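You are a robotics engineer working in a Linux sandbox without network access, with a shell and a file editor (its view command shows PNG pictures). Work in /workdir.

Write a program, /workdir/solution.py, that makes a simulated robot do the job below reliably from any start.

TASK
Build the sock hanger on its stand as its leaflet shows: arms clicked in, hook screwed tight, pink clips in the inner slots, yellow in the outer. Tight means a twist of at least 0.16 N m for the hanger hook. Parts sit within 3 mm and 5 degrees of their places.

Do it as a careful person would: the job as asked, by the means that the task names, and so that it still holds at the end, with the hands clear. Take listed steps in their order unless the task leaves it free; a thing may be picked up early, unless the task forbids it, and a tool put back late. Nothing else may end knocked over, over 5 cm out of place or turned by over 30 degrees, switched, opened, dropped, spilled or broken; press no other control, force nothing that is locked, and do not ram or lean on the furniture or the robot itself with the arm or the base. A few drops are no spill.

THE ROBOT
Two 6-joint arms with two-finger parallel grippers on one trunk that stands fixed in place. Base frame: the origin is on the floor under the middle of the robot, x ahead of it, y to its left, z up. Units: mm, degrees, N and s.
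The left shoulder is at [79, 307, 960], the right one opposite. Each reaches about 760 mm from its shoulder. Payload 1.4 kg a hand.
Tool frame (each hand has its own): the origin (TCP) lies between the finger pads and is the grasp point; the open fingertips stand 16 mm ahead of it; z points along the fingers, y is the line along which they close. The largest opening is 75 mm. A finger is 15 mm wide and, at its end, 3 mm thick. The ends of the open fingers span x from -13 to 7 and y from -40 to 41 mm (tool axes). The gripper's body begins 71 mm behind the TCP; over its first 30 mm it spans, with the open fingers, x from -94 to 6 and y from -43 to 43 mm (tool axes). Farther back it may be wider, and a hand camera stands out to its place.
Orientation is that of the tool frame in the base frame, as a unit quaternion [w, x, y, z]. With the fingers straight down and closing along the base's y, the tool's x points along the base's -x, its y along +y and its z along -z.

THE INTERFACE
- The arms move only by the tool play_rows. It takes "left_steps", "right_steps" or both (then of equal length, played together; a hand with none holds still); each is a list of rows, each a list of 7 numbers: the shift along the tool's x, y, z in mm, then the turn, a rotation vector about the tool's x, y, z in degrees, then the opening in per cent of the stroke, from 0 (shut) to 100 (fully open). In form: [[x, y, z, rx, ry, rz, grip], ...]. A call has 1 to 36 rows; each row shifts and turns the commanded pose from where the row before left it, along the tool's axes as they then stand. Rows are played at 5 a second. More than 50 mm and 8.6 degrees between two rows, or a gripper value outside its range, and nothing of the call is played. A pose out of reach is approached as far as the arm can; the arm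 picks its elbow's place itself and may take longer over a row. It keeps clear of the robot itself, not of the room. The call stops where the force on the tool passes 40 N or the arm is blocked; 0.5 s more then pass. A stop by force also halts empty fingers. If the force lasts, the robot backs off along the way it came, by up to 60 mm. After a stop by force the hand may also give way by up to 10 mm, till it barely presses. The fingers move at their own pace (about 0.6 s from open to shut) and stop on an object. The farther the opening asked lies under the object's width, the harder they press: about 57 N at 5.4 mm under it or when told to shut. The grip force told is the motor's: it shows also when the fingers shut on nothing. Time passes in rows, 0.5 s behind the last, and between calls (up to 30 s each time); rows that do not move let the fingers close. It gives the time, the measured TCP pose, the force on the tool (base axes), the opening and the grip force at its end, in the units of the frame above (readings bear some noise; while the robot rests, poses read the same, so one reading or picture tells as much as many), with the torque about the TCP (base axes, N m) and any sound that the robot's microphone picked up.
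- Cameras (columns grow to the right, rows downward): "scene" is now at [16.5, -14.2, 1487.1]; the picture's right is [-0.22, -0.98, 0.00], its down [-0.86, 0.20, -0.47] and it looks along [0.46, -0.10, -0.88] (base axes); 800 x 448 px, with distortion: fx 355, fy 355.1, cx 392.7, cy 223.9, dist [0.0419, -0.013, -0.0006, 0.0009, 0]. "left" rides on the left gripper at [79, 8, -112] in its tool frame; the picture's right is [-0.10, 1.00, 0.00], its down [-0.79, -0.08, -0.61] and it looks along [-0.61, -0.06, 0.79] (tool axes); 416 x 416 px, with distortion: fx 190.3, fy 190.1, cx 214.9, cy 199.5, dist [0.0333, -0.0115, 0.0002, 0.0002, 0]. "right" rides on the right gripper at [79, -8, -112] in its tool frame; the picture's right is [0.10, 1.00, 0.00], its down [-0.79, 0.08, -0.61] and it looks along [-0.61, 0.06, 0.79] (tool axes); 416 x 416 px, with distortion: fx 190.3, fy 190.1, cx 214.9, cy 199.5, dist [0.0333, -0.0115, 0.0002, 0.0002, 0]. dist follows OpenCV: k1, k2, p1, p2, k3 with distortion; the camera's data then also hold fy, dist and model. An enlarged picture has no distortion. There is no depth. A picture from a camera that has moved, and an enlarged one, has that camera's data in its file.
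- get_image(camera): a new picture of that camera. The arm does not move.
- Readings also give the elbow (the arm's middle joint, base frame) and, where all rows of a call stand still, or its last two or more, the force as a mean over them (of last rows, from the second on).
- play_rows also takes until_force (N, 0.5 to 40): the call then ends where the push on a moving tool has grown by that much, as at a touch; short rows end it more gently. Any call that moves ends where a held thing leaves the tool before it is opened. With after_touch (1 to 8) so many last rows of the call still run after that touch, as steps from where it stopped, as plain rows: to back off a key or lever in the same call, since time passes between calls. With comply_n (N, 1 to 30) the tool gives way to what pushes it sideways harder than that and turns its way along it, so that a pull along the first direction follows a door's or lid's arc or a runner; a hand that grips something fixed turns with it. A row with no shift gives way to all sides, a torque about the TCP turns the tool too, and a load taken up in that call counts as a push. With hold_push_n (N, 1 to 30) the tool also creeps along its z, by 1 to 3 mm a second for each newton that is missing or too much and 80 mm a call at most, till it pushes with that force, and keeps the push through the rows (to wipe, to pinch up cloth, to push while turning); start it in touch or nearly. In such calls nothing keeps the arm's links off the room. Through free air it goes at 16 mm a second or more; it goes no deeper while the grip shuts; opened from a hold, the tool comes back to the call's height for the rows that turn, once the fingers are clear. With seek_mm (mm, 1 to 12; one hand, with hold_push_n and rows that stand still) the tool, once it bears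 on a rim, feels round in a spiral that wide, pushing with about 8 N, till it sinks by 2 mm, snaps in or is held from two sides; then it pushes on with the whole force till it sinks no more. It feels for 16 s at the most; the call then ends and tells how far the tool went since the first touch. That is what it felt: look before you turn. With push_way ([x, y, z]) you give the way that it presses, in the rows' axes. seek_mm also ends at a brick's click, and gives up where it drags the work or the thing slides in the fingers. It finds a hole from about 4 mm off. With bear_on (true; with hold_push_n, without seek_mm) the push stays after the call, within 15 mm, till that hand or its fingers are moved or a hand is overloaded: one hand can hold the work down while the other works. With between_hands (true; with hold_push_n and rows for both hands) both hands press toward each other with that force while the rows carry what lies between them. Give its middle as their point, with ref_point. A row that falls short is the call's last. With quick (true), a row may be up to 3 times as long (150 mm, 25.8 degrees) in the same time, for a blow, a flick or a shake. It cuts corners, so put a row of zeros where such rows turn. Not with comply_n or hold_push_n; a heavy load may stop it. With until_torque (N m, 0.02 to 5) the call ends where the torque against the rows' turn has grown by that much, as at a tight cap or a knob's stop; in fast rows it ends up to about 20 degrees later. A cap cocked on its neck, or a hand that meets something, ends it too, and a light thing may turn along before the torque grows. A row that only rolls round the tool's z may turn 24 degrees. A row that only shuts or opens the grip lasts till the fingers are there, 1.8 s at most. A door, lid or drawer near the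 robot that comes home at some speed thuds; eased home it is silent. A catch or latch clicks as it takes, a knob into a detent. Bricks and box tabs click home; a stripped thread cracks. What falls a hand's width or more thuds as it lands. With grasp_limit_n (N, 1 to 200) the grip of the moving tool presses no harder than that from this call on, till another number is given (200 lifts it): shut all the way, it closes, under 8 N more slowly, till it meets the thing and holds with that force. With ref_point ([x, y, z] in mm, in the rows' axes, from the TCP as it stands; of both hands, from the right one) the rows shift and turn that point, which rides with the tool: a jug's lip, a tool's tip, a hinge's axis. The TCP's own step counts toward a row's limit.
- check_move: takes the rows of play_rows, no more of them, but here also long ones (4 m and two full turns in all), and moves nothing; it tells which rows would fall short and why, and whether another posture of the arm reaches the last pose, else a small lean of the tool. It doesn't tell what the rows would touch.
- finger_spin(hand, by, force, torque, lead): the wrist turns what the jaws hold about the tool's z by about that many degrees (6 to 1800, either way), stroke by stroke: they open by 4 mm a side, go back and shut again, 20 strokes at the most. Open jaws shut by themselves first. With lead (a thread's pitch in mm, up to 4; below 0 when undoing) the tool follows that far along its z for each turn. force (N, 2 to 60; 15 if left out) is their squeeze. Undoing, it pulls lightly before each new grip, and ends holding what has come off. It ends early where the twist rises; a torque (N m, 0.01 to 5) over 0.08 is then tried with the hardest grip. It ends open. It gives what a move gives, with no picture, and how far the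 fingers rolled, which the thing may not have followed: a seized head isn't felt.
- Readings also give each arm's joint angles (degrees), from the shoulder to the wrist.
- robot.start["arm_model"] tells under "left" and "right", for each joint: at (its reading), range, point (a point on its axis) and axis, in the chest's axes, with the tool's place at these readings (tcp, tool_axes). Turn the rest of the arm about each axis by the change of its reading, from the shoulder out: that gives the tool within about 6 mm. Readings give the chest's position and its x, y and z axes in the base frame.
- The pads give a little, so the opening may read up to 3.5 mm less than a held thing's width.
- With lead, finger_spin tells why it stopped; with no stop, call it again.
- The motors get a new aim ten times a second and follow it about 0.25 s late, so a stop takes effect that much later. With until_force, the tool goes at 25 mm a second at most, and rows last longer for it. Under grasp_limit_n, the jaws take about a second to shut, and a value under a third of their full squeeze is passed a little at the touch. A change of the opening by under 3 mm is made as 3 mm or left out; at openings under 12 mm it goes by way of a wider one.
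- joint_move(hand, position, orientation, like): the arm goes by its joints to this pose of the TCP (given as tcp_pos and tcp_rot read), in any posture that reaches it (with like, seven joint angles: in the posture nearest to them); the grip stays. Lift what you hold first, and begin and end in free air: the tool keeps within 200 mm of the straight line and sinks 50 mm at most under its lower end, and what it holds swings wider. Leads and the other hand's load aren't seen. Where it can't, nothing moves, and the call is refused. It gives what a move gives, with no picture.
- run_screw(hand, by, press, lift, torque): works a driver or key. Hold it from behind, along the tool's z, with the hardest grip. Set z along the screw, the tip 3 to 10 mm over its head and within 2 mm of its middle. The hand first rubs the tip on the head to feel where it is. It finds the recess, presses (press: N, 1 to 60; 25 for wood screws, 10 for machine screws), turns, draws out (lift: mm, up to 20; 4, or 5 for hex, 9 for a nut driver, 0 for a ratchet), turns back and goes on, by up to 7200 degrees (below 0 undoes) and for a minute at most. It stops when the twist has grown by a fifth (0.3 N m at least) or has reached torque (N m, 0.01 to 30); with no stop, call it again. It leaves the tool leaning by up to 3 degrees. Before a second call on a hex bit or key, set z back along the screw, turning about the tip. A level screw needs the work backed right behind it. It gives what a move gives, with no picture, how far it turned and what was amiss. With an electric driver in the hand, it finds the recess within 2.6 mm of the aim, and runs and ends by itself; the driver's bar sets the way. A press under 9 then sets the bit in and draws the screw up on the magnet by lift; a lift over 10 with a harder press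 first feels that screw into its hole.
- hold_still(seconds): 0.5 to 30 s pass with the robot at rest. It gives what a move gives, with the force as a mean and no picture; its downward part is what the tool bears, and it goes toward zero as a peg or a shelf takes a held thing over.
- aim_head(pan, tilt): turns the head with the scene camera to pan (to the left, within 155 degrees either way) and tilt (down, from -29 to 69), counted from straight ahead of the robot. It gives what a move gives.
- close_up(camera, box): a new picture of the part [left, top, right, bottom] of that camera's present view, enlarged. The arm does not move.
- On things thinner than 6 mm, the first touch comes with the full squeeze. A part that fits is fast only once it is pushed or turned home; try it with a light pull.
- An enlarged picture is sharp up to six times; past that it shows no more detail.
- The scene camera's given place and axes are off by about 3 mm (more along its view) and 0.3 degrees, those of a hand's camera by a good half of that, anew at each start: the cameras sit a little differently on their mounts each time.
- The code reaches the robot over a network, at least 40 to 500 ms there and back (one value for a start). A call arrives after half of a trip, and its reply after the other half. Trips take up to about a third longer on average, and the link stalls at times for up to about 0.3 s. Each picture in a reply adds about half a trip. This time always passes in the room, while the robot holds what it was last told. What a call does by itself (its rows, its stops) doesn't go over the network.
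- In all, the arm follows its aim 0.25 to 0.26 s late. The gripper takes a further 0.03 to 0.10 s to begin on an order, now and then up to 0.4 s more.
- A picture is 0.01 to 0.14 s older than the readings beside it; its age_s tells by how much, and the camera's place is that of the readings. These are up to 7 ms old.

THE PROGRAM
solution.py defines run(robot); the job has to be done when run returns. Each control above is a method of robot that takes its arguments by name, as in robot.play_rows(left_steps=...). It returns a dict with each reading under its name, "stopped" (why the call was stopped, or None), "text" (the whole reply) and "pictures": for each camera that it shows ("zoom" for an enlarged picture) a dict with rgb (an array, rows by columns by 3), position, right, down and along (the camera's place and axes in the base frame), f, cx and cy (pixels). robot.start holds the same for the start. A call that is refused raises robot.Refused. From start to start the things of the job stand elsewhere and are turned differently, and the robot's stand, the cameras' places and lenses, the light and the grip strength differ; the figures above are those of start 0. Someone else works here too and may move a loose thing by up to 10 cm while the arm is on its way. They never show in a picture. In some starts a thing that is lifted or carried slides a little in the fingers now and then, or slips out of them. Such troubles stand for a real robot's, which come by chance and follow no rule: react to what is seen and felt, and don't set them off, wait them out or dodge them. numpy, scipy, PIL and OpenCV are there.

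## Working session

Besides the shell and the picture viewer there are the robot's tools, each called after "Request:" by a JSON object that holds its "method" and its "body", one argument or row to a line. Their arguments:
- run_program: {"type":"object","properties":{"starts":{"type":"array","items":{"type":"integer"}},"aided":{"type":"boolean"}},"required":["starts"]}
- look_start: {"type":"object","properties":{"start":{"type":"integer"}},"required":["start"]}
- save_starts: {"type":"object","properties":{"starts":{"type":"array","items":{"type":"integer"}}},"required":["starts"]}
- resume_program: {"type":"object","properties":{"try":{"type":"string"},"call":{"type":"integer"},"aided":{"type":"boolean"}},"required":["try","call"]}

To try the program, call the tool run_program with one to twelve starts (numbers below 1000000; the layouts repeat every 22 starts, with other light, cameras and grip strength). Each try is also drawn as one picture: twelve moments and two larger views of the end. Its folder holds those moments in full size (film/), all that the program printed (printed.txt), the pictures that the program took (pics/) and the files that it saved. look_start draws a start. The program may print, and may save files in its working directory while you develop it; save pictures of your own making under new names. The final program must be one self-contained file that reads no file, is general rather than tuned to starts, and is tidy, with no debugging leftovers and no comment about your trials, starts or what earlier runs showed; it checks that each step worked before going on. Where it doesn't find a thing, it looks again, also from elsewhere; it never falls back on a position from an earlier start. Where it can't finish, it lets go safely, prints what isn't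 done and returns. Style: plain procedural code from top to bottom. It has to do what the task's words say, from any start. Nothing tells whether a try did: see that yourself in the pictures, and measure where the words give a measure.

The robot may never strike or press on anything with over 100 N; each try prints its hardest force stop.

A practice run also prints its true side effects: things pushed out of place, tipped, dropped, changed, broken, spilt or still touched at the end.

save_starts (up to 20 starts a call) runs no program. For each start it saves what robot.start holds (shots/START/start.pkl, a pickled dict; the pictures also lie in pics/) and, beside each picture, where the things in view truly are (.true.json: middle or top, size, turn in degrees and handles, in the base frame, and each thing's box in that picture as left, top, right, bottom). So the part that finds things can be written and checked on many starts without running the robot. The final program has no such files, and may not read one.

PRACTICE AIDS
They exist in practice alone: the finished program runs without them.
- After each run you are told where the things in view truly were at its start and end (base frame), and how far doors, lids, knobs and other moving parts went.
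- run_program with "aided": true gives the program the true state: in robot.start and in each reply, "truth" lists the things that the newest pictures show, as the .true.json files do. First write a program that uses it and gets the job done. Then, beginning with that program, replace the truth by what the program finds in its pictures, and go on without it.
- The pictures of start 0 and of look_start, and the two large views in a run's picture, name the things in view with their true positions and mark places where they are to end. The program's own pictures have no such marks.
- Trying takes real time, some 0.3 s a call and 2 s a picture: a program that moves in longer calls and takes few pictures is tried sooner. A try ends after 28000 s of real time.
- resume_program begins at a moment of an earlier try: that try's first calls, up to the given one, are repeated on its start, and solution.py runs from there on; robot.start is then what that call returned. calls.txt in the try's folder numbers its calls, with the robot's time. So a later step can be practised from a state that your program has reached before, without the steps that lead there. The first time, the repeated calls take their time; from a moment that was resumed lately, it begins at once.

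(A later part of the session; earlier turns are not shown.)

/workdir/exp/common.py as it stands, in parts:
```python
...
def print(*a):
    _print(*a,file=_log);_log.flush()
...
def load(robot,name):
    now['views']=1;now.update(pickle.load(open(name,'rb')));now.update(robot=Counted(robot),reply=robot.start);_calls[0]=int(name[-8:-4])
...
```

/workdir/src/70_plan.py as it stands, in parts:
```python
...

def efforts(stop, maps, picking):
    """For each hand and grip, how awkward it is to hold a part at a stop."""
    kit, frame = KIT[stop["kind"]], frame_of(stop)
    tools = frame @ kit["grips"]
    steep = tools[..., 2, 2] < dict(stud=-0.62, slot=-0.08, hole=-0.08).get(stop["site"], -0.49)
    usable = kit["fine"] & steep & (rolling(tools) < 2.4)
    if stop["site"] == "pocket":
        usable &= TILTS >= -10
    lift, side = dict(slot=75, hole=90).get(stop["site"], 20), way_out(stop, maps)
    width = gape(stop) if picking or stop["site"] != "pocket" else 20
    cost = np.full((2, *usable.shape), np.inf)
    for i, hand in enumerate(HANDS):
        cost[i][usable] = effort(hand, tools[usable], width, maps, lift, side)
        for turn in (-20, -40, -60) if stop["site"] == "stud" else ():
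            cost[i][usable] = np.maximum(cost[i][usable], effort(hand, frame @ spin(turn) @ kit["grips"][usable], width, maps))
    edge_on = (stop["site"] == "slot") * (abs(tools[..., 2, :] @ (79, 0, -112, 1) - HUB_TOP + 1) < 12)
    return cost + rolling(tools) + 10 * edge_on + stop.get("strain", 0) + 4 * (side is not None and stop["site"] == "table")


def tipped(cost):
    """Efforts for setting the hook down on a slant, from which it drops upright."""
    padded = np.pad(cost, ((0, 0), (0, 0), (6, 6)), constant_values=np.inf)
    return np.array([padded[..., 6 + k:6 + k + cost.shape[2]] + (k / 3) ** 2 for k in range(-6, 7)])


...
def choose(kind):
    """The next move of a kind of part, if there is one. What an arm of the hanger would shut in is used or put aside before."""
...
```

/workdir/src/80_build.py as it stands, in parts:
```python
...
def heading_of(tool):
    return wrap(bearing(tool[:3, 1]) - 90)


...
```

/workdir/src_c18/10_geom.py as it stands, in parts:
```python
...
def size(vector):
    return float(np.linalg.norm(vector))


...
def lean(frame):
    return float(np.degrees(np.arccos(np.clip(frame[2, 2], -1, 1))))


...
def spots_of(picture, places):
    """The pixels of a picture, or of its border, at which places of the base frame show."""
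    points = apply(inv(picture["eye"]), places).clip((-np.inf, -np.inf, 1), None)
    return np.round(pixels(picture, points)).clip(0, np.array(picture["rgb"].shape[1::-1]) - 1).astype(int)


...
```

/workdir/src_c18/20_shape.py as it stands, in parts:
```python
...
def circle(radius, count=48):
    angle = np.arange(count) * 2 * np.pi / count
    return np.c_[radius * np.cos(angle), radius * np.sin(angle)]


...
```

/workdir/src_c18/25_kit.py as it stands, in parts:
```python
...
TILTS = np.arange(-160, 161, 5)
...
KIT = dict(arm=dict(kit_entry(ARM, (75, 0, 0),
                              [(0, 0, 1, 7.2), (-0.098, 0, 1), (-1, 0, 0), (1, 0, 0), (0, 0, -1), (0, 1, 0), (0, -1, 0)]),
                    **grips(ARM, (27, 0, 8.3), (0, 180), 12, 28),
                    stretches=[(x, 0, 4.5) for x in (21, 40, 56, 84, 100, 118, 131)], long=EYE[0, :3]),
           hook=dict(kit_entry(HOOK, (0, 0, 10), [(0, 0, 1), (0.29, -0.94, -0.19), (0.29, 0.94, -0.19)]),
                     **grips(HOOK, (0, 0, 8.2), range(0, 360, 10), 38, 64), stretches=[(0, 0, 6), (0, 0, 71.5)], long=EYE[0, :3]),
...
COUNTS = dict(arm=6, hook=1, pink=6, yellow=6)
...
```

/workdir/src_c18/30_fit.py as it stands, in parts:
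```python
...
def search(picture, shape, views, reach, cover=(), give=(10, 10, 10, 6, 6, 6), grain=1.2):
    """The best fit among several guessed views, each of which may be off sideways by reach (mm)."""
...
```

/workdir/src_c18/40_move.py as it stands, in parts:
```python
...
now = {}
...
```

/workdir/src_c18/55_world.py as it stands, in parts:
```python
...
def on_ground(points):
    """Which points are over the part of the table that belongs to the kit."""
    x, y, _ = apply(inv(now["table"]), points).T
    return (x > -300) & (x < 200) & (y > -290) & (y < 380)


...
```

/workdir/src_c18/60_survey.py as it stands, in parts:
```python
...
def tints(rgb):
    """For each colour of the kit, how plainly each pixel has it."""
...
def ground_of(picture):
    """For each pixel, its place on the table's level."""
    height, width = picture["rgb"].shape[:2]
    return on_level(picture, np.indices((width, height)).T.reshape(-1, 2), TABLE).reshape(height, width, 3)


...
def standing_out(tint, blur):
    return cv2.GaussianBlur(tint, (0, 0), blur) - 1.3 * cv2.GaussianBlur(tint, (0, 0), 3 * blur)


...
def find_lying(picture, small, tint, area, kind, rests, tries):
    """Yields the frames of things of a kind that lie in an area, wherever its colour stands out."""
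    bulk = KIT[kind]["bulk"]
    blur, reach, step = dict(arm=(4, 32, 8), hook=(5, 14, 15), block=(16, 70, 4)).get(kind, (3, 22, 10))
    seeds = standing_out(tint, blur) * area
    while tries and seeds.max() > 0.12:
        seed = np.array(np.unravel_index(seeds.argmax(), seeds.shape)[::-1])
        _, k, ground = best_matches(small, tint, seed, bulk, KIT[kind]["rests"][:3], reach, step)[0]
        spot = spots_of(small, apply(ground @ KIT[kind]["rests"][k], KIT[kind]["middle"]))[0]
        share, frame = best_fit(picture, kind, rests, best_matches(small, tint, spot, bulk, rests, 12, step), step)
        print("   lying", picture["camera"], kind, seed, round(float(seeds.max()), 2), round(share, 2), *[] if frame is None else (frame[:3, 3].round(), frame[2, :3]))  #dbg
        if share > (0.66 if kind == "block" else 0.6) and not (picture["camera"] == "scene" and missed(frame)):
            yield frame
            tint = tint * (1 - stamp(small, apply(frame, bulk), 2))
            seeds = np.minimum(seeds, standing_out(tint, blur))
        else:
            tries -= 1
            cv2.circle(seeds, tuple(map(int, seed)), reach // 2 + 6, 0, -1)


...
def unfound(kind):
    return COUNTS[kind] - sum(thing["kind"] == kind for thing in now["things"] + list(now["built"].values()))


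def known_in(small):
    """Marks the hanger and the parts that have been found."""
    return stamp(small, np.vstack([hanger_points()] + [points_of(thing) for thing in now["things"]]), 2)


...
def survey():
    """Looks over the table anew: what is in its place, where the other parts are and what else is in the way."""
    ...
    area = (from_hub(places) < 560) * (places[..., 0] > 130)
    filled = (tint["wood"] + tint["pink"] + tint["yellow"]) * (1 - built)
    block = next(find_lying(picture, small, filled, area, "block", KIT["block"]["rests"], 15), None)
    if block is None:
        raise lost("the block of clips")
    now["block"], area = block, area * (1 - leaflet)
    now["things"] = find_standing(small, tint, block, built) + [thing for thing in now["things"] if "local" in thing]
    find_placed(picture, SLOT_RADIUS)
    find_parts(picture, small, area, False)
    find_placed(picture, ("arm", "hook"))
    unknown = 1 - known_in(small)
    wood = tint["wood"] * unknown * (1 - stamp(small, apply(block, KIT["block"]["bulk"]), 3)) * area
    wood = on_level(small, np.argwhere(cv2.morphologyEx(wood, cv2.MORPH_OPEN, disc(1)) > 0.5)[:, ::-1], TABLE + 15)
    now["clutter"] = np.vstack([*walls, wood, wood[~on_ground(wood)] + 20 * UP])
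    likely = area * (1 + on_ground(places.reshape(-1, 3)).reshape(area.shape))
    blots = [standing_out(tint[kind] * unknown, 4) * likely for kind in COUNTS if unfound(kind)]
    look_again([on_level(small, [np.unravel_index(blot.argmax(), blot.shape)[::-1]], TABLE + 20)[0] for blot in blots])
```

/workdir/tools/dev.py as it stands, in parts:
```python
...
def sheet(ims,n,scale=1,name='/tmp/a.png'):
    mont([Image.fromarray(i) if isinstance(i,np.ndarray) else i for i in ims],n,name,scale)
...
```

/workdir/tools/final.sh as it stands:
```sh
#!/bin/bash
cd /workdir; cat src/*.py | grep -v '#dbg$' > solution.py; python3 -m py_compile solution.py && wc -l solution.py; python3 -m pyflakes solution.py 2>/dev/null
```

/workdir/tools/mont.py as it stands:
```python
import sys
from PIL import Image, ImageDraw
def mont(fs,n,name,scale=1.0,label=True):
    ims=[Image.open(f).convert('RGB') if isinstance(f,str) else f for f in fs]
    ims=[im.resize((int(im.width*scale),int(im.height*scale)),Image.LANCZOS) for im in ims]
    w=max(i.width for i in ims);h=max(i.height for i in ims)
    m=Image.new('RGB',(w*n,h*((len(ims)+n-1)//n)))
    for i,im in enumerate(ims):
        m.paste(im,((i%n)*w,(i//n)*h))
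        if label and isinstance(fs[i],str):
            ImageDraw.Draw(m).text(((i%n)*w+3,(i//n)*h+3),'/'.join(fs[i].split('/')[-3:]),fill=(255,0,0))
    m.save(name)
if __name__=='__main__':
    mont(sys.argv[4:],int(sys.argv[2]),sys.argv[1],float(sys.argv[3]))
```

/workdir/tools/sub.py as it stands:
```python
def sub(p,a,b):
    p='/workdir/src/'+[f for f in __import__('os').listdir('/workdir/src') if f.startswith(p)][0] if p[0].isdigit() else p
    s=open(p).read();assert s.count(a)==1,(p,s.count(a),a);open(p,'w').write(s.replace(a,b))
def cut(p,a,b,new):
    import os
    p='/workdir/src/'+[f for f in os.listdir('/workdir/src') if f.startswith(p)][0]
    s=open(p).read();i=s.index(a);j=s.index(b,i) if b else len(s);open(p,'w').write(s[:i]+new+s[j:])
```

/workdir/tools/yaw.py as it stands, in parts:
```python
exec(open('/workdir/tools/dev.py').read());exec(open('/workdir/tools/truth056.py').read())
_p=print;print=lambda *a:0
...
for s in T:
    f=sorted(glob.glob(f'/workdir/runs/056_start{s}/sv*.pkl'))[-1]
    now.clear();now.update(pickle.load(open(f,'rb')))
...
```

```bash
cd /workdir; grep -n -E "lying.*hook|^survey|Setback|^--- call" runs/062_start165/log.txt | cut -c1-200 | head -90; ls runs/062_start165/pano*
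```

```text
9:   lying scene hook [266 272] 0.42 0.23 [268. 201. 717.] [ 0. -0.  1.]
10:   lying scene hook [475 273] 0.42 0.25 [ 269. -203.  721.] [ 0. -0.  1.]
11:   lying scene hook [473 307] 0.38 0.2 [ 209. -198.  720.] [-0. -0.  1.]
12:   lying scene hook [253 308] 0.36 0.32 [206. 193. 720.] [ 0.   -0.01  1.  ]
13:   lying scene hook [487 307] 0.35 0.2 [ 209. -198.  720.] [-0. -0.  1.]
14:   lying scene hook [266 306] 0.32 0.32 [206. 193. 720.] [ 0.   -0.01  1.  ]
15:   lying scene hook [557 163] 0.32 0.24 [ 534. -440.  719.] [-0.  0.  1.]
16:   lying scene hook [562 178] 0.27 0.22 [ 482. -435.  741.] [ 0.29  0.94 -0.19]
17:   lying scene hook [202 285] 0.27 0.21 [235. 325. 743.] [ 0.29 -0.94 -0.19]
18:   lying scene hook [414 288] 0.25 0.16 [240. -76. 720.] [0. 0. 1.]
19:   lying scene hook [507  64] 0.23 0.18 [ 859. -374.  741.] [ 0.29  0.94 -0.19]
20:   lying scene hook [279 309] 0.23 0.32 [206. 193. 720.] [ 0.   -0.01  1.  ]
21:   lying scene hook [549 294] 0.22 0.19 [ 232. -322.  741.] [ 0.29  0.94 -0.19]
22:   lying scene hook [519  94] 0.22 0.33 [ 724. -379.  741.] [ 0.29  0.94 -0.19]
23:   lying scene hook [279 269] 0.22 0.23 [268. 201. 717.] [ 0. -0.  1.]
28:   lying left hook [  0 114] 0.4 0.55 [304. -10. 744.] [ 0.03 -0.97 -0.23]
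29:   lying left hook [ 11 121] 0.33 0.55 [304. -10. 744.] [ 0.03 -0.97 -0.23]
32:   lying right hook [213 122] 0.16 0.0
33:   lying right hook [200 123] 0.12 0.0
35:   lying right hook [49  0] 0.32 0.0
36:   lying right hook [48 13] 0.26 0.0
39:   lying left hook [  0 129] 0.48 0.5 [ 281. -178.  739.] [0.44 0.8  0.42]
40:   lying left hook [121   0] 0.42 0.18 [282. 148. 738.] [ 0.84  0.55 -0.  ]
42:   lying left hook [179  93] 0.26 0.32 [647. 309. 748.] [-0.75  0.63 -0.19]
43:   lying left hook [15 31] 0.26 0.26 [452. 319. 753.] [-0.62 -0.65 -0.43]
44:survey [('arm', [330.0, 44.0, 734.0], 6), ('arm', [362.0, 308.0, 737.0], 0), ('arm', [409.0, 300.0, 736.0], 0), ('arm', [503.0, 283.0, 737.0], 1), ('arm', [597.0, 267.0, 737.0], 0), ('arm', [551.0,
47:--- call 120 real 469
65:--- call 153 real 522
98:--- call 210 real 586
116:--- call 245 real 627
128:--- call 264 real 652
148:--- call 295 real 690
160:--- call 314 real 718
186:--- call 365 real 782
198:--- call 384 real 806
223:   lying scene hook [266 272] 0.42 0.25 [271. 209. 720.] [-0. -0.  1.]
224:   lying scene hook [475 273] 0.41 0.25 [ 269. -204.  721.] [ 0. -0.  1.]
225:   lying scene hook [473 307] 0.37 0.2 [ 209. -198.  719.] [ 0. -0.  1.]
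226:   lying scene hook [253 308] 0.36 0.31 [206. 194. 720.] [ 0.   -0.01  1.  ]
227:   lying scene hook [487 307] 0.34 0.22 [ 209. -198.  720.] [0. 0. 1.]
228:   lying scene hook [266 306] 0.32 0.31 [206. 194. 720.] [ 0.   -0.01  1.  ]
229:   lying scene hook [557 163] 0.32 0.23 [ 534. -440.  719.] [-0.  0.  1.]
230:   lying scene hook [562 178] 0.27 0.22 [ 481. -432.  742.] [ 0.29 -0.94 -0.19]
231:   lying scene hook [202 285] 0.27 0.23 [236. 326. 743.] [ 0.29 -0.94 -0.19]
232:   lying scene hook [414 288] 0.25 0.16 [240. -76. 720.] [0. 0. 1.]
233:   lying scene hook [507  64] 0.24 0.17 [ 833. -378.  740.] [ 0.29 -0.94 -0.19]
234:   lying scene hook [550 295] 0.23 0.2 [ 232. -322.  741.] [ 0.29  0.94 -0.19]
235:   lying scene hook [279 309] 0.23 0.31 [206. 194. 720.] [ 0.   -0.01  1.  ]
236:   lying scene hook [607 278] 0.22 0.23 [ 265. -446.  741.] [ 0.29 -0.94 -0.19]
237:   lying scene hook [279 269] 0.22 0.25 [271. 209. 720.] [-0. -0.  1.]
243:   lying left hook [  0 115] 0.4 0.58 [297. -17. 741.] [0.05 0.92 0.39]
244:   lying left hook [ 11 122] 0.33 0.58 [297. -17. 741.] [0.05 0.92 0.39]
247:   lying right hook [218 133] 0.18 0.45 [400.  62. 743.] [ 0.42 -0.82  0.4 ]
249:   lying right hook [49  0] 0.32 0.0
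250:   lying right hook [48 13] 0.26 0.0
253:   lying left hook [118   0] 0.46 0.12 [281. 146. 742.] [ 1.    0.01 -0.01]
254:   lying left hook [  0 130] 0.44 0.5 [ 279. -181.  731.] [ 0.79 -0.04  0.61]
256:   lying left hook [ 0 25] 0.26 0.0
257:   lying left hook [13 28] 0.24 0.0
258:survey [] 12 built 6 twist 0.1
261:--- call 495 real 1159
262:Setback: the next hook part is not seen
272:   lying scene hook [294 280] 0.42 0.23 [269. 207. 718.] [-0. -0.  1.]
273:   lying scene hook [504 318] 0.4 0.22 [ 267. -195.  718.] [0. 0. 1.]
274:   lying scene hook [275 313] 0.36 0.27 [207. 201. 721.] [ 0.   -0.01  1.  ]
275:   lying scene hook [494 355] 0.35 0.2 [ 209. -191.  720.] [-0.    0.01  1.  ]
276:   lying scene hook [610 216] 0.31 0.24 [ 531. -434.  741.] [ 0.29 -0.94 -0.19]
277:   lying scene hook [288 312] 0.31 0.27 [207. 201. 721.] [ 0.   -0.01  1.  ]
278:   lying scene hook [517 360] 0.3 0.2 [ 210. -192.  720.] [ 0.   -0.01  1.  ]
279:   lying scene hook [507 351] 0.27 0.2 [ 209. -191.  720.] [-0.    0.01  1.  ]
280:   lying scene hook [231 281] 0.26 0.2 [236. 333. 742.] [ 0.29 -0.94 -0.19]
281:   lying scene hook [614 235] 0.25 0.19 [ 482. -435.  741.] [ 0.29  0.94 -0.19]
282:   lying scene hook [566 106] 0.25 0.17 [ 859. -379.  741.] [ 0.29  0.94 -0.19]
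283:   lying scene hook [440 322] 0.25 0.14 [242. -69. 720.] [-0. -0.  1.]
284:   lying scene hook [299 319] 0.24 0.27 [207. 201. 721.] [ 0.   -0.01  1.  ]
285:   lying scene hook [493 311] 0.22 0.22 [ 267. -195.  718.] [0. 0. 1.]
286:   lying scene hook [517 319] 0.22 0.22 [ 267. -195.  718.] [0. 0. 1.]
291:   lying left hook [  0 115] 0.4 0.55 [308.  -8. 747.] [ 0.39 -0.89 -0.22]
292:   lying left hook [ 12 122] 0.33 0.56 [309.  -3. 748.] [ 0.53 -0.81 -0.23]
295:   lying right hook [218 134] 0.19 0.41 [466. -87. 798.] [ 0.03  0.9  -0.44]
297:   lying right hook [48  0] 0.32 0.0
298:   lying right hook [47 13] 0.26 0.0
301:   lying left hook [119   0] 0.46 0.2 [281. 141. 739.] [-0.83 -0.55  0.08]
302:   lying left hook [  0 131] 0.44 0.51 [ 278. -182.  738.] [-0.9   0.1   0.43]
304:   lying left hook [ 0 26] 0.26 0.0
305:   lying left hook [13 29] 0.24 0.0
306:survey [] 12 built 6 twist 0.1
309:--- call 579 real 1544
310:Setback: the next hook part is not seen
320:   lying scene hook [266 273] 0.42 0.25 [271. 209. 720.] [-0.   -0.01  1.  ]
runs/062_start165/pano0051.jpg
runs/062_start165/pano0062.jpg
runs/062_start165/pano0074.jpg
runs/062_start165/pano0086.jpg
runs/062_start165/pano0097.jpg
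runs/062_start165/pano0109.jpg
runs/062_start165/pano0120.jpg
runs/062_start165/pano0426.jpg
runs/062_start165/pano0437.jpg
runs/062_start165/pano0449.jpg
runs/062_start165/pano0461.jpg
runs/062_start165/pano0472.jpg
runs/062_start165/pano0484.jpg
runs/062_start165/pano0495.jpg
runs/062_start165/pano0510.jpg
runs/062_start165/pano0521.jpg
runs/062_start165/pano0533.jpg
runs/062_start165/pano0545.jpg
runs/062_start165/pano0556.jpg
runs/062_start165/pano0568.jpg
runs/062_start165/pano0579.jpg
runs/062_start165/pano0594.jpg
runs/062_start165/pano0605.jpg
runs/062_start165/pano0925.jpg
runs/062_start165/pano1187.jpg
runs/062_start165/pano1300.jpg
runs/062_start165/pano1546.jpg
runs/062_start165/pano1567.jpg
```

```bash
cd /workdir; sed -n 318,345p runs/062_start165/log.txt | cut -c1-200; python3 - <<'E'
import cv2,numpy as np
r='runs/062_start165/'
a=[cv2.imread(r+f'pano{n}.jpg') for n in ('0426','0510','0594')]
print([x.shape for x in a])
a=[x[0:800,200:1500] for x in a]
cv2.imwrite('/tmp/v.png',cv2.resize(np.vstack(a),None,fx=.6,fy=.6,interpolation=cv2.INTER_AREA))
E
```

```text
   leaflet 0.94 712 [-37.92   1.14  -2.22   0.     0.    -0.11]
   lying scene block [475 135] 0.45 0.84 [ 567. -256.  718.] [ 0.01 -0.    1.  ]
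   lying scene hook [266 273] 0.42 0.25 [271. 209. 720.] [-0.   -0.01  1.  ]
   lying scene hook [474 273] 0.41 0.22 [ 269. -203.  719.] [-0.  0.  1.]
   lying scene hook [472 308] 0.37 0.22 [ 209. -198.  719.] [-0. -0.  1.]
   lying scene hook [254 308] 0.36 0.31 [206. 193. 720.] [ 0.   -0.01  1.  ]
   lying scene hook [485 307] 0.34 0.22 [ 209. -198.  719.] [-0. -0.  1.]
   lying scene hook [267 306] 0.31 0.31 [206. 193. 720.] [ 0.   -0.01  1.  ]
   lying scene hook [557 163] 0.31 0.23 [ 523. -427.  743.] [ 0.29  0.94 -0.19]
   lying scene hook [562 178] 0.27 0.22 [ 481. -434.  742.] [ 0.29 -0.94 -0.19]
   lying scene hook [201 286] 0.26 0.21 [235. 326. 742.] [ 0.29 -0.94 -0.19]
   lying scene hook [414 288] 0.26 0.16 [240. -76. 720.] [0. 0. 1.]
   lying scene hook [498 311] 0.24 0.22 [ 209. -198.  719.] [-0. -0.  1.]
   lying scene hook [506  65] 0.24 0.19 [ 832. -376.  741.] [ 0.29 -0.94 -0.19]
   lying scene hook [550 295] 0.22 0.15 [ 246. -334.  720.] [0. 0. 1.]
   lying scene hook [606 277] 0.22 0.21 [ 264. -446.  743.] [ 0.29 -0.94 -0.19]
   lying scene hook [519  93] 0.21 0.3 [ 731. -374.  740.] [ 0.29 -0.94 -0.19]
   placed ('hook', 0) 0.35 388 0.38 [   2.01    6.01   -0.79   -0.89    2.01 -142.28]
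   way 10 [1009, 928, 922, 932, 934, 927, 913, 848] 1.0
   lying right hook [289 127] 0.12 0.0
   lying right hook [256 149] 0.12 0.84 [723. 289. 740.] [ 0.28 -0.94 -0.21]
survey [('hook', [723.0, 289.0, 740.0], 102)] 12 built 6 twist 0.1
leaflet 63.8 [0. 0. 0.]
block 49.1 [0. 0. 0.]
--- call 605 real 1638
1426.3 hook table [723. 289. 740.] left -> table None via  -140 55 [11.2]
   way 9 [847, 912, 926, 933, 932, 924, 907, 987] 1.0
   way 19 [1008, 920, 907, 912, 911, 907, 900, 820] 2.0
[(1232, 2288, 3), (1232, 2288, 3), (1232, 2288, 3)]
```

View /tmp/v.png

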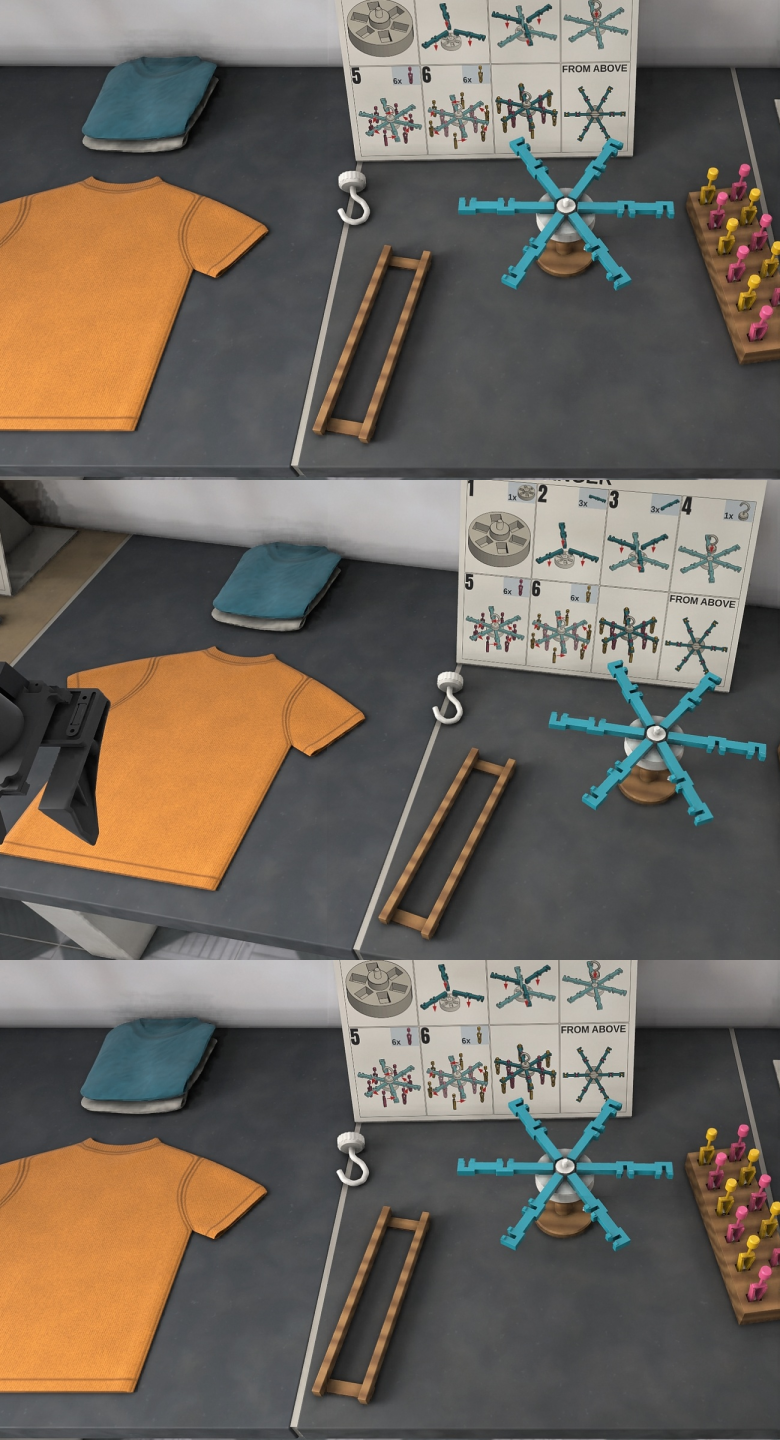

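```bash
cd /workdir; ls tools exp; cat > /tmp/hk.py <<'E'
exec(open('/workdir/tools/dev.py').read())
import builtins
files=[]
for d in sorted(glob.glob('runs/05[369]_start*')+glob.glob('runs/06[12]_start*')):
    files.append(sorted(glob.glob(d+'/sv*.pkl'))[0])
class Stop(Exception):pass
def park(h):pass
def look_again(s):pass
_fp=find_parts
def find_parts(picture,small,area,fallen):
    now['cap']=(picture,small,area);raise Stop
def print(*a):pass
out={}
for f in files:
    now.clear();now.update(pickle.load(open(f,'rb')))
    pic=dict(now['pano'],rgb=cv2.imread(f.replace('/sv','/pano').replace('.pkl','.jpg'))[:,:,::-1].copy())
    panorama=lambda c:pic
    try:survey()
    except Stop:pass
    except Trouble as t:builtins.print(f,t);continue
    picture,small,area=now['cap']
    L=open(os.path.dirname(f)+'/log.txt').read().split('\n')
    import re
    m=[re.search(r"\('hook', \[([-\d.]+), ([-\d.]+), ([-\d.]+)\]",l) for l in L if l.startswith('survey')];m=[x for x in m if x]
    hook=np.array([float(v) for v in m[0].groups()])
    tint=tints(small['rgb'])['hook']*(1-known_in(small));places=ground_of(small)
    out[f]=dict(tint=tint,area=area,spot=spots_of(small,hook)[0],ground=on_ground(places.reshape(-1,3)).reshape(area.shape),hook=hook)
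pickle.dump(out,open('/tmp/hk.pkl','wb'))
E
time python3 /tmp/hk.py
```

```text
exp:
b1.py
c1.py
cf.py
clips.py
common.py
drop.py
dt.py
flip.py
k.pkl
m1.py
m2.py
m3.py
m4.py
m5.py
m6.py
m7.py
m8.py
m9.py
ml.py
one.py
q1.py
q2.py
r1.py
rdy.py
s1.py
s2.py
s7.pkl
survey.py
tl.py

tools:
b2.py
ba.py
base.py
build.sh
cal1.py
cal2.py
cl.py
clipfit.py
d1.py
dev.py
dr.py
e1.py
e2.py
e3.py
e4.py
e5.py
fe.py
fe2.py
final.sh
fing.py
fit.py
fits.py
fs.py
hookfit.py
hubs.pkl
kin0.py
lay.py
lf.py
lg.sh
lint.py
mc.py
mk.sh
mont.py
mounts.pkl
mv.py
one.sh
ov.sh
p1.py
p10.py
p11.py
p12.py
p13.py
p2.py
p3.py
p4.py
p5.py
p6.py
p7.py
p8.py
p9.py
pu.py
r1.py
r2.py
r3.py
resume.sh
shots.py
sub.py
sv.py
t1.py
t10.py
t2.py
t3.py
t4.py
t5.py
t6.py
t7.py
t8.py
t9.py
truth056.py
tv.py
yaw.py
yw.py
yw2.py
yw3.py
real	1m38.092s
user	1m52.754s
sys	0m0.466s
```

```bash
cd /workdir; cat > /tmp/hk2.py <<'E'
exec(open('/workdir/tools/dev.py').read())
D=pickle.load(open('/tmp/hk.pkl','rb'))
def rank(seeds,spot):
    seeds=seeds.astype(np.float32).copy()
    for i in range(60):
        s=np.array(np.unravel_index(seeds.argmax(),seeds.shape)[::-1]);v=seeds.max()
        if v<=0.12:return '--'
        if size(s-spot)<16:return '%2d(%.2f)'%(i,v)
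        cv2.circle(seeds,tuple(map(int,s)),13,0,-1)
    return '60+'
for f,d in sorted(D.items(),key=lambda kv:int(kv[0].split('start')[1].split('/')[0])%22):
    t,a,g=d['tint'],d['area'],d['ground'];s=int(f.split('start')[1].split('/')[0])
    m=(t*a).astype(np.float32)
    print(s%22,f[5:17],d['hook'],'old',rank(standing_out(t,5)*a,d['spot']),'masked',rank(standing_out(m,5)*a,d['spot']),'masked+ground',rank(standing_out(m,5)*a*(1+g),d['spot']))
E
python3 /tmp/hk2.py
```

```text
0 053_start110 [620. 104. 741.] old  4(0.32) masked  1(0.39) masked+ground  0(0.77)
0 059_start132 [621. 105. 742.] old  1(0.38) masked  0(0.43) masked+ground  0(0.86)
0 062_start154 [625. 105. 742.] old  1(0.41) masked  1(0.46) masked+ground  0(0.91)
1 053_start111 [320. 414. 741.] old  0(0.48) masked  2(0.48) masked+ground  0(0.95)
1 059_start133 [325. 408. 741.] old  0(0.52) masked  0(0.52) masked+ground  0(1.01)
1 062_start155 [318. 407. 741.] old  0(0.47) masked  1(0.47) masked+ground  0(0.94)
2 056_start112 [663.  98. 720.] old  2(0.36) masked  1(0.42) masked+ground  0(0.84)
2 059_start134 [665.  92. 719.] old  0(0.41) masked  0(0.47) masked+ground  0(0.93)
2 061_start156 [664.  98. 719.] old  1(0.39) masked  0(0.46) masked+ground  0(0.91)
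2 062_start156 [663.  98. 720.] old  1(0.38) masked  0(0.45) masked+ground  0(0.90)
3 056_start113 [614. 168. 741.] old  6(0.30) masked  4(0.36) masked+ground  0(0.72)
3 059_start135 [618. 169. 743.] old  2(0.37) masked  1(0.40) masked+ground  0(0.80)
3 062_start157 [621. 172. 743.] old  3(0.35) masked  1(0.39) masked+ground  0(0.77)
4 056_start114 [618. 207. 741.] old  0(0.40) masked  0(0.40) masked+ground  0(0.81)
4 059_start136 [612. 208. 740.] old  0(0.40) masked  0(0.40) masked+ground  0(0.81)
4 062_start158 [610. 213. 739.] old  0(0.33) masked  2(0.33) masked+ground  0(0.67)
5 056_start115 [690. 266. 739.] old  3(0.33) masked  7(0.33) masked+ground  0(0.65)
5 059_start137 [680. 271. 741.] old  5(0.29) masked 18(0.29) masked+ground  0(0.58)
5 061_start159 [702. 270. 740.] old  5(0.32) masked 11(0.32) masked+ground  0(0.64)
5 062_start159 [703. 271. 739.] old  6(0.30) masked 13(0.30) masked+ground  0(0.61)
6 056_start116 [623. 150. 720.] old  0(0.47) masked  1(0.48) masked+ground  0(0.97)
6 059_start138 [625. 145. 720.] old  0(0.43) masked  1(0.45) masked+ground  0(0.91)
6 062_start160 [623. 142. 719.] old  0(0.36) masked  2(0.40) masked+ground  0(0.79)
7 056_start117 [454. 147. 720.] old  0(0.48) masked  0(0.48) masked+ground  0(0.97)
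7 059_start139 [450. 151. 720.] old  0(0.51) masked  1(0.51) masked+ground  0(1.01)
7 062_start161 [461. 149. 720.] old  0(0.49) masked  1(0.49) masked+ground  0(0.97)
8 056_start118 [529. 263. 742.] old  0(0.41) masked  1(0.41) masked+ground  0(0.54)
8 059_start140 [531. 269. 742.] old  0(0.32) masked  7(0.32) masked+ground  0(0.44)
8 062_start162 [531. 261. 743.] old  0(0.40) masked  0(0.40) masked+ground  0(0.53)
9 056_start119 [666. 134. 720.] old  0(0.43) masked  0(0.44) masked+ground  0(0.87)
9 059_start141 [663. 135. 719.] old  0(0.46) masked  0(0.46) masked+ground  0(0.92)
9 062_start163 [665. 128. 720.] old  0(0.41) masked  0(0.41) masked+ground  0(0.82)
10 056_start120 [697. -29. 741.] old  2(0.30) masked 11(0.30) masked+ground  0(0.60)
10 059_start142 [701. -31. 740.] old  2(0.31) masked 10(0.31) masked+ground  0(0.62)
10 062_start164 [693. -27. 739.] old  3(0.25) masked 14(0.25) masked+ground  0(0.49)
11 056_start121 [724. 298. 741.] old 12(0.24) masked  6(0.35) masked+ground  0(0.70)
11 059_start143 [724. 287. 741.] old  6(0.31) masked  2(0.40) masked+ground  0(0.79)
11 062_start165 [723. 289. 740.] old 18(0.20) masked 13(0.30) masked+ground  0(0.61)
12 053_start100 [729.  58. 720.] old  1(0.44) masked  1(0.44) masked+ground  0(0.88)
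12 061_start144 [725.  62. 720.] old  1(0.41) masked  3(0.42) masked+ground  0(0.83)
13 053_start101 [664. 320. 741.] old  1(0.38) masked  1(0.38) masked+ground  0(0.76)
13 061_start145 [667. 323. 740.] old  0(0.33) masked  4(0.33) masked+ground  0(0.66)
14 053_start102 [646. 207. 741.] old  0(0.34) masked  1(0.39) masked+ground  0(0.77)
14 061_start146 [652. 211. 741.] old  1(0.30) masked  4(0.36) masked+ground  0(0.72)
15 053_start103 [640. 244. 739.] old  6(0.31) masked 12(0.31) masked+ground  0(0.61)
15 061_start147 [651. 237. 739.] old  8(0.29) masked 14(0.29) masked+ground  0(0.59)
16 053_start104 [651.  89. 743.] old 11(0.25) masked 12(0.32) masked+ground  0(0.64)
16 061_start148 [660.  95. 741.] old  2(0.33) masked  1(0.38) masked+ground  0(0.76)
17 053_start105 [491. 192. 741.] old  0(0.38) masked  3(0.38) masked+ground  0(0.76)
17 061_start149 [498. 188. 741.] old  0(0.39) masked  1(0.39) masked+ground  0(0.78)
18 053_start106 [649. 204. 741.] old  5(0.30) masked 14(0.30) masked+ground  0(0.60)
18 056_start128 [653. 206. 741.] old  6(0.29) masked 14(0.29) masked+ground  0(0.58)
18 061_start150 [642. 206. 739.] old  6(0.29) masked 23(0.29) masked+ground  0(0.57)
19 053_start107 [670. 102. 742.] old  4(0.35) masked  9(0.35) masked+ground  0(0.71)
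19 061_start151 [680. 113. 741.] old  2(0.36) masked  6(0.36) masked+ground  0(0.72)
20 053_start108 [600. 177. 741.] old  5(0.32) masked 11(0.32) masked+ground  0(0.64)
20 061_start152 [601. 167. 741.] old  1(0.34) masked  2(0.34) masked+ground  0(0.67)
21 053_start109 [585. 186. 720.] old  0(0.44) masked  0(0.44) masked+ground  0(0.88)
21 056_start131 [578. 181. 720.] old  0(0.48) masked  0(0.48) masked+ground  0(0.95)
21 061_start153 [594. 190. 720.] old  0(0.45) masked  0(0.45) masked+ground  0(0.91)
```

```bash
cd /workdir; cat >> /tmp/hk2.py <<'E'
print([rank(standing_out(d['tint'],5)*d['area']*(1+d['ground']),d['spot']) for d in D.values()])
E
python3 /tmp/hk2.py | tail -1; cat tools/sv.py
```

```text
[' 0(0.88)', ' 0(0.76)', ' 0(0.67)', ' 0(0.61)', ' 0(0.51)', ' 0(0.76)', ' 0(0.60)', ' 0(0.71)', ' 0(0.63)', ' 0(0.88)', ' 0(0.64)', ' 0(0.95)', ' 0(0.71)', ' 0(0.61)', ' 0(0.81)', ' 0(0.65)', ' 0(0.93)', ' 0(0.97)', ' 0(0.54)', ' 0(0.87)', ' 0(0.60)', ' 0(0.49)', ' 0(0.58)', ' 0(0.95)', ' 0(0.77)', ' 0(1.01)', ' 0(0.82)', ' 0(0.73)', ' 0(0.81)', ' 0(0.58)', ' 0(0.86)', ' 0(1.01)', ' 0(0.44)', ' 0(0.92)', ' 0(0.62)', ' 0(0.62)', ' 0(0.83)', ' 0(0.65)', ' 0(0.61)', ' 0(0.59)', ' 0(0.66)', ' 0(0.78)', ' 0(0.57)', ' 0(0.72)', ' 0(0.67)', ' 0(0.91)', ' 0(0.79)', ' 0(0.64)', ' 0(0.83)', ' 0(0.94)', ' 0(0.77)', ' 0(0.70)', ' 0(0.67)', ' 0(0.61)', ' 0(0.72)', ' 0(0.97)', ' 0(0.53)', ' 0(0.81)', ' 0(0.49)', ' 2(0.39)']
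exec(open('/workdir/tools/dev.py').read())
_p=print
for a in sys.argv[1:]:
    r,c=a.split(':');f=f'/workdir/runs/{r}/sv{int(c):04d}.pkl'
    now.clear();now.update(pickle.load(open(f,'rb')))
    P=dict(now['pano'],rgb=cv2.imread(f.replace('/sv0','/pano0').replace('/sv1','/pano1')[:-3]+'jpg')[:,:,::-1].copy())
    if P['camera']!='scene':_p(a,'hand');continue
    globals().update(panorama=lambda c:P,park=lambda h:0,look_again=lambda s:0)
    if not os.environ.get('V'):print=lambda *a:0
    t0=time.time();survey()
    _p(a,[(t['kind'],t['frame'][:3,3].round().tolist(),t['frame'][2,:3].round(2).tolist(),round(bearing(t['frame'][:3,2]))) for t in now['things'] if t['site']=='table' and (lean(t['frame'])>10 or os.environ.get('V'))],{k:unfound(k) for k in COUNTS if unfound(k)},round(time.time()-t0))
```

```bash
cd /workdir; cat > /tmp/e.py <<'E'
exec(open('/workdir/tools/sub.py').read())
sub('60',"seeds = np.minimum(seeds, standing_out(tint, blur))","seeds = np.minimum(seeds, standing_out(tint, blur) * area)")
sub('60','''    """Yields the frames of things of a kind that lie in an area, wherever its colour stands out."""''','''    """Yields the frames of things of a kind, sought wherever its colour stands out; area tells how likely each pixel is."""''')
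sub('60','''    find_parts(picture, small, area, False)
''','''    likely = area * (1 + on_ground(places.reshape(-1, 3)).reshape(area.shape))
    find_parts(picture, small, likely, False)
''')
sub('60','''    likely = area * (1 + on_ground(places.reshape(-1, 3)).reshape(area.shape))
    blots''','''    blots''')
E
python3 /tmp/e.py; python3 - <<'E'
exec(open('/workdir/tools/dev.py').read())
g=KIT['pink']['grips'][0]
for t,x in zip(TILTS,g):
    if 50<=t<=90:print(t,(x[2]@(79,0,-112,1)+9).round(1))
r='runs/062_start165/'
sheet([cv2.imread(r+f'fit{n}.jpg')[:,:,::-1].copy() for n in range(299,307)],4,.5,'/tmp/v.png')
E
sed -n 790,806p runs/062_start165/log.txt | cut -c1-160
```

```text
50 37.7
55 24.9
60 12.0
65 -0.8
70 -13.6
75 -26.2
80 -38.5
85 -50.4
90 -61.8
   way 9 [862, 927, 927, 907, 867] 1.0
   fit 298 find l 0.82 207 [12.8   0.39 -2.69  0.07  8.53 -0.02]
   fit 299 find l 0.84 209 [15.12  1.96 -2.22 -0.63 17.6   0.07]
   fit 300 in_hand l 0.83 217 [-0.2  -0.21  0.8  -0.6  -0.28  0.01]
   held yellow 0.83 217 [-0.2  -0.21  0.8  -0.6  -0.28  0.01]
   way in [7. 0.] 0.0
   way 144 [850, 906, 918, 956, 1017, 1002, 946] 8.0
   fit 301 in_hand l 0.81 221 [-0.74  0.13  0.28  0.84 -1.55 -0.  ]
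   held yellow 0.81 221 [-0.74  0.13  0.28  0.84 -1.55 -0.  ]
   fit 302 see_slot l 0.75 267 [ 0.45 -0.56  1.54 -0.06  0.27 -0.15]
   fit 303 in_hand l 0.84 220 [-0.24 -0.1   0.08  0.11 -0.32 -0.02]
   held yellow 0.84 220 [-0.24 -0.1   0.08  0.11 -0.32 -0.02]
   fit 304 see_slot l 0.6 103 [ 0.12 -1.78  4.61  0.2   0.41  0.29]
   fit 305 see_slot l 0.51 74 [-0.86  0.19  1.02 -0.25  0.89  0.08]
   fit 306 see_slot l 0.51 81 [-0.89 -0.57  4.14 -0.12  0.41  0.41]
Setback: the hand's camera does not make out an arm's slot
   way 212 [837, 910, 935, 966, 948, 940, 874, 818, 790, 798] 23.0
```

View /tmp/v.png

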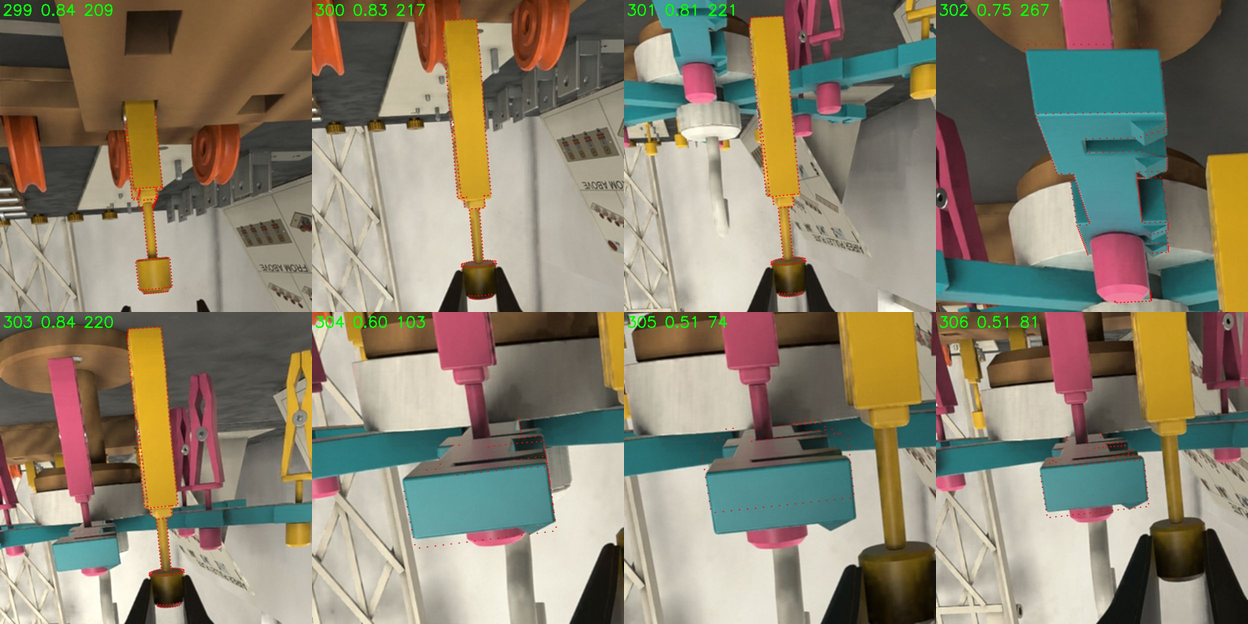

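```bash
cd /workdir; cat > /tmp/alt.py <<'E'
exec(open('/workdir/tools/dev.py').read())
import re,builtins
src=open('/workdir/src/70_plan.py').read()
fn=src[src.index('def efforts'):src.index('def tipped')]
cases=[]
for f in sorted(glob.glob('runs/05[69]_start*/log.txt')+glob.glob('runs/06[12]_start*/log.txt')):
    call=None
    for l in open(f):
        if l.startswith('--- call'):call=int(l.split()[2])
        m=re.match(r"^(\d+\.\d) (pink|yellow) (\w+) \[.*?\] (left|right) -> slot \('(\w+)', (\d)\) (via)? *(-?\d+) (\d+) ",l)
        if m and int(m[9]) in(65,70):cases.append((os.path.dirname(f),call,m[2]))
for d,call,kind in cases:
    line=d[5:]+' '+kind
    for centre,pen in ((1,10),(7,4),(7,10)):
        exec(fn.replace('HUB_TOP + 1)','HUB_TOP + %d)'%centre).replace('10 * edge_on','%d * edge_on'%pen))
        now.clear();now.update(pickle.load(open(f'{d}/at{call:04d}.pkl','rb')));now.pop('log',0);now.setdefault('missed',[])
        mv=choose(kind)
        if not mv:line+=' | none';continue
        thing,hand,grip,stop,_=mv;T=stop['frame']@grip
        line+=f" | {thing['site']} {hand[0]} {stop.get('name',('',''))[1]}{'via'*('bound' in stop)} {round(heading_of(T))} {round(180-lean(T))} {max(now['log'])}"
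    print(line,flush=True)
E
time python3 /tmp/alt.py
```

```text
056_start113 yellow | hole l 0 -70 70 6.2 | hole r 3via 60 25 9.0 | hole r 3via 60 25 9.0
056_start115 yellow | hole l 0 -55 70 5.2 | hole l 0 -55 75 5.7 | hole l 0 -55 75 5.7
056_start121 pink | hole l 1 -57 70 6.0 | hole r 1 23 50 6.2 | hole r 1 23 50 6.2
056_start131 pink | table l 4 -6 70 11.6 | table l 4 -6 75 13.4 | table l 4 -6 75 13.4
059_start134 pink | table l 3 -46 70 4.1 | table l 3 -51 75 5.4 | table l 3 -51 75 5.4
059_start135 yellow | hole l 0 -70 70 6.4 | hole r 3via 55 25 9.2 | hole r 3via 55 25 9.2
059_start141 yellow | slot l 0 -55 70 3.0 | slot l 0 -60 75 3.2 | slot l 0 -60 75 3.2
059_start141 yellow | slot l 0 -61 70 11.2 | slot l 0 -61 75 11.4 | slot l 0 -61 75 11.4
061_start147 pink | hole l 0 -76 70 2.0 | hole l 0 -81 75 3.2 | hole l 0 -81 75 3.2
061_start148 pink | slot l 0 -75 70 3.0 | slot l 0 -75 75 3.2 | slot l 0 -75 75 3.2
061_start156 pink | slot l 0 -30 70 8.0 | slot l 0 -30 75 8.2 | slot l 0 -30 75 8.2
061_start159 pink | hole r 2via 34 40 18.3 | hole l 0 -41 65 15.7 | hole r 2via 34 40 18.3
062_start156 pink | slot l 0 -30 70 8.0 | slot l 0 -30 75 8.2 | slot l 0 -30 75 8.2
062_start157 yellow | hole l 0 -70 70 6.2 | hole r 3via -25 25 8.9 | hole r 3via -25 25 8.9
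062_start163 yellow | slot l 0 -55 70 3.0 | slot l 0 -55 75 3.3 | slot l 0 -55 75 3.3
062_start165 yellow | slot l 0 -50 70 3.1 | slot l 0 -55 75 3.3 | slot l 0 -55 75 3.3
062_start165 yellow | hole l 1 -75 70 2.0 | hole l 1 -70 75 2.2 | hole l 1 -70 75 2.2
real	3m17.031s
user	3m11.117s
sys	0m5.950s
```

```bash
cd /workdir; python3 - <<'E'
exec(open('/workdir/tools/sub.py').read())
sub('70',"HUB_TOP + 1) < 12)","HUB_TOP + 7) < 12)")
E
cat > /tmp/svreg.py <<'E'
exec(open('/workdir/tools/dev.py').read())
_p=print;print=lambda *a:0
old=open('/workdir/src_c18/60_survey.py').read();new=open('/workdir/src/60_survey.py').read()
fs=[]
for d in sorted(glob.glob('runs/059_start*')+glob.glob('runs/06[12]_start*')):
    sv=sorted(glob.glob(d+'/sv*.pkl'));slip='slipped' in open(d+'/log.txt').read()
    fs+=sv if slip else sv[:1]
for f in fs[int(sys.argv[1])::2]:
    res=[]
    for code in (new,old):
        now.clear();now.update(pickle.load(open(f,'rb')));now.setdefault('missed',[])
        P=dict(now['pano'],rgb=cv2.imread(f.replace('/sv','/pano')[:-3]+'jpg')[:,:,::-1].copy())
        if P['camera']!='scene':break
        exec(code);globals().update(panorama=lambda c:P,park=lambda h:0,look_again=lambda s:0)
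        t0=time.time()
        try:survey()
        except Trouble as t:res.append(str(t));continue
        res.append(({k:unfound(k) for k in COUNTS if unfound(k)},round(time.time()-t0)))
        if not res[-1][0]:break
    if res:_p(f[5:],res,flush=True)
E
(OMP_NUM_THREADS=1 python3 /tmp/svreg.py 0 > /tmp/r0.txt 2>&1 & OMP_NUM_THREADS=1 python3 /tmp/svreg.py 1 > /tmp/r1.txt 2>&1; wait); cat /tmp/r0.txt /tmp/r1.txt | wc -l; cat /tmp/r0.txt /tmp/r1.txt | sort | grep -v "\[({}, [0-9])\]"
```

```text
82
059_start133/sv0051.pkl [({}, 10)]
062_start156/sv0326.pkl [({'arm': 1}, 7), ({'arm': 1}, 7)]
062_start161/sv0051.pkl [({}, 10)]
```

```bash
cd /workdir; cp -r src src_c19; tools/final.sh; python3 tools/lint.py; grep -n -E "dbg|open\(|pickle|imwrite|truth|print\(" solution.py; awk 'length>130' solution.py | wc -l; cp solution.py final_c19.py
```

```text
2376 solution.py
unused {'run'}
long []
blank3 []
2344:        print("Setback:", trouble)
2364:    print("Not done: " + ", ".join(undone) if undone else "The sock hanger is built.")
0
```

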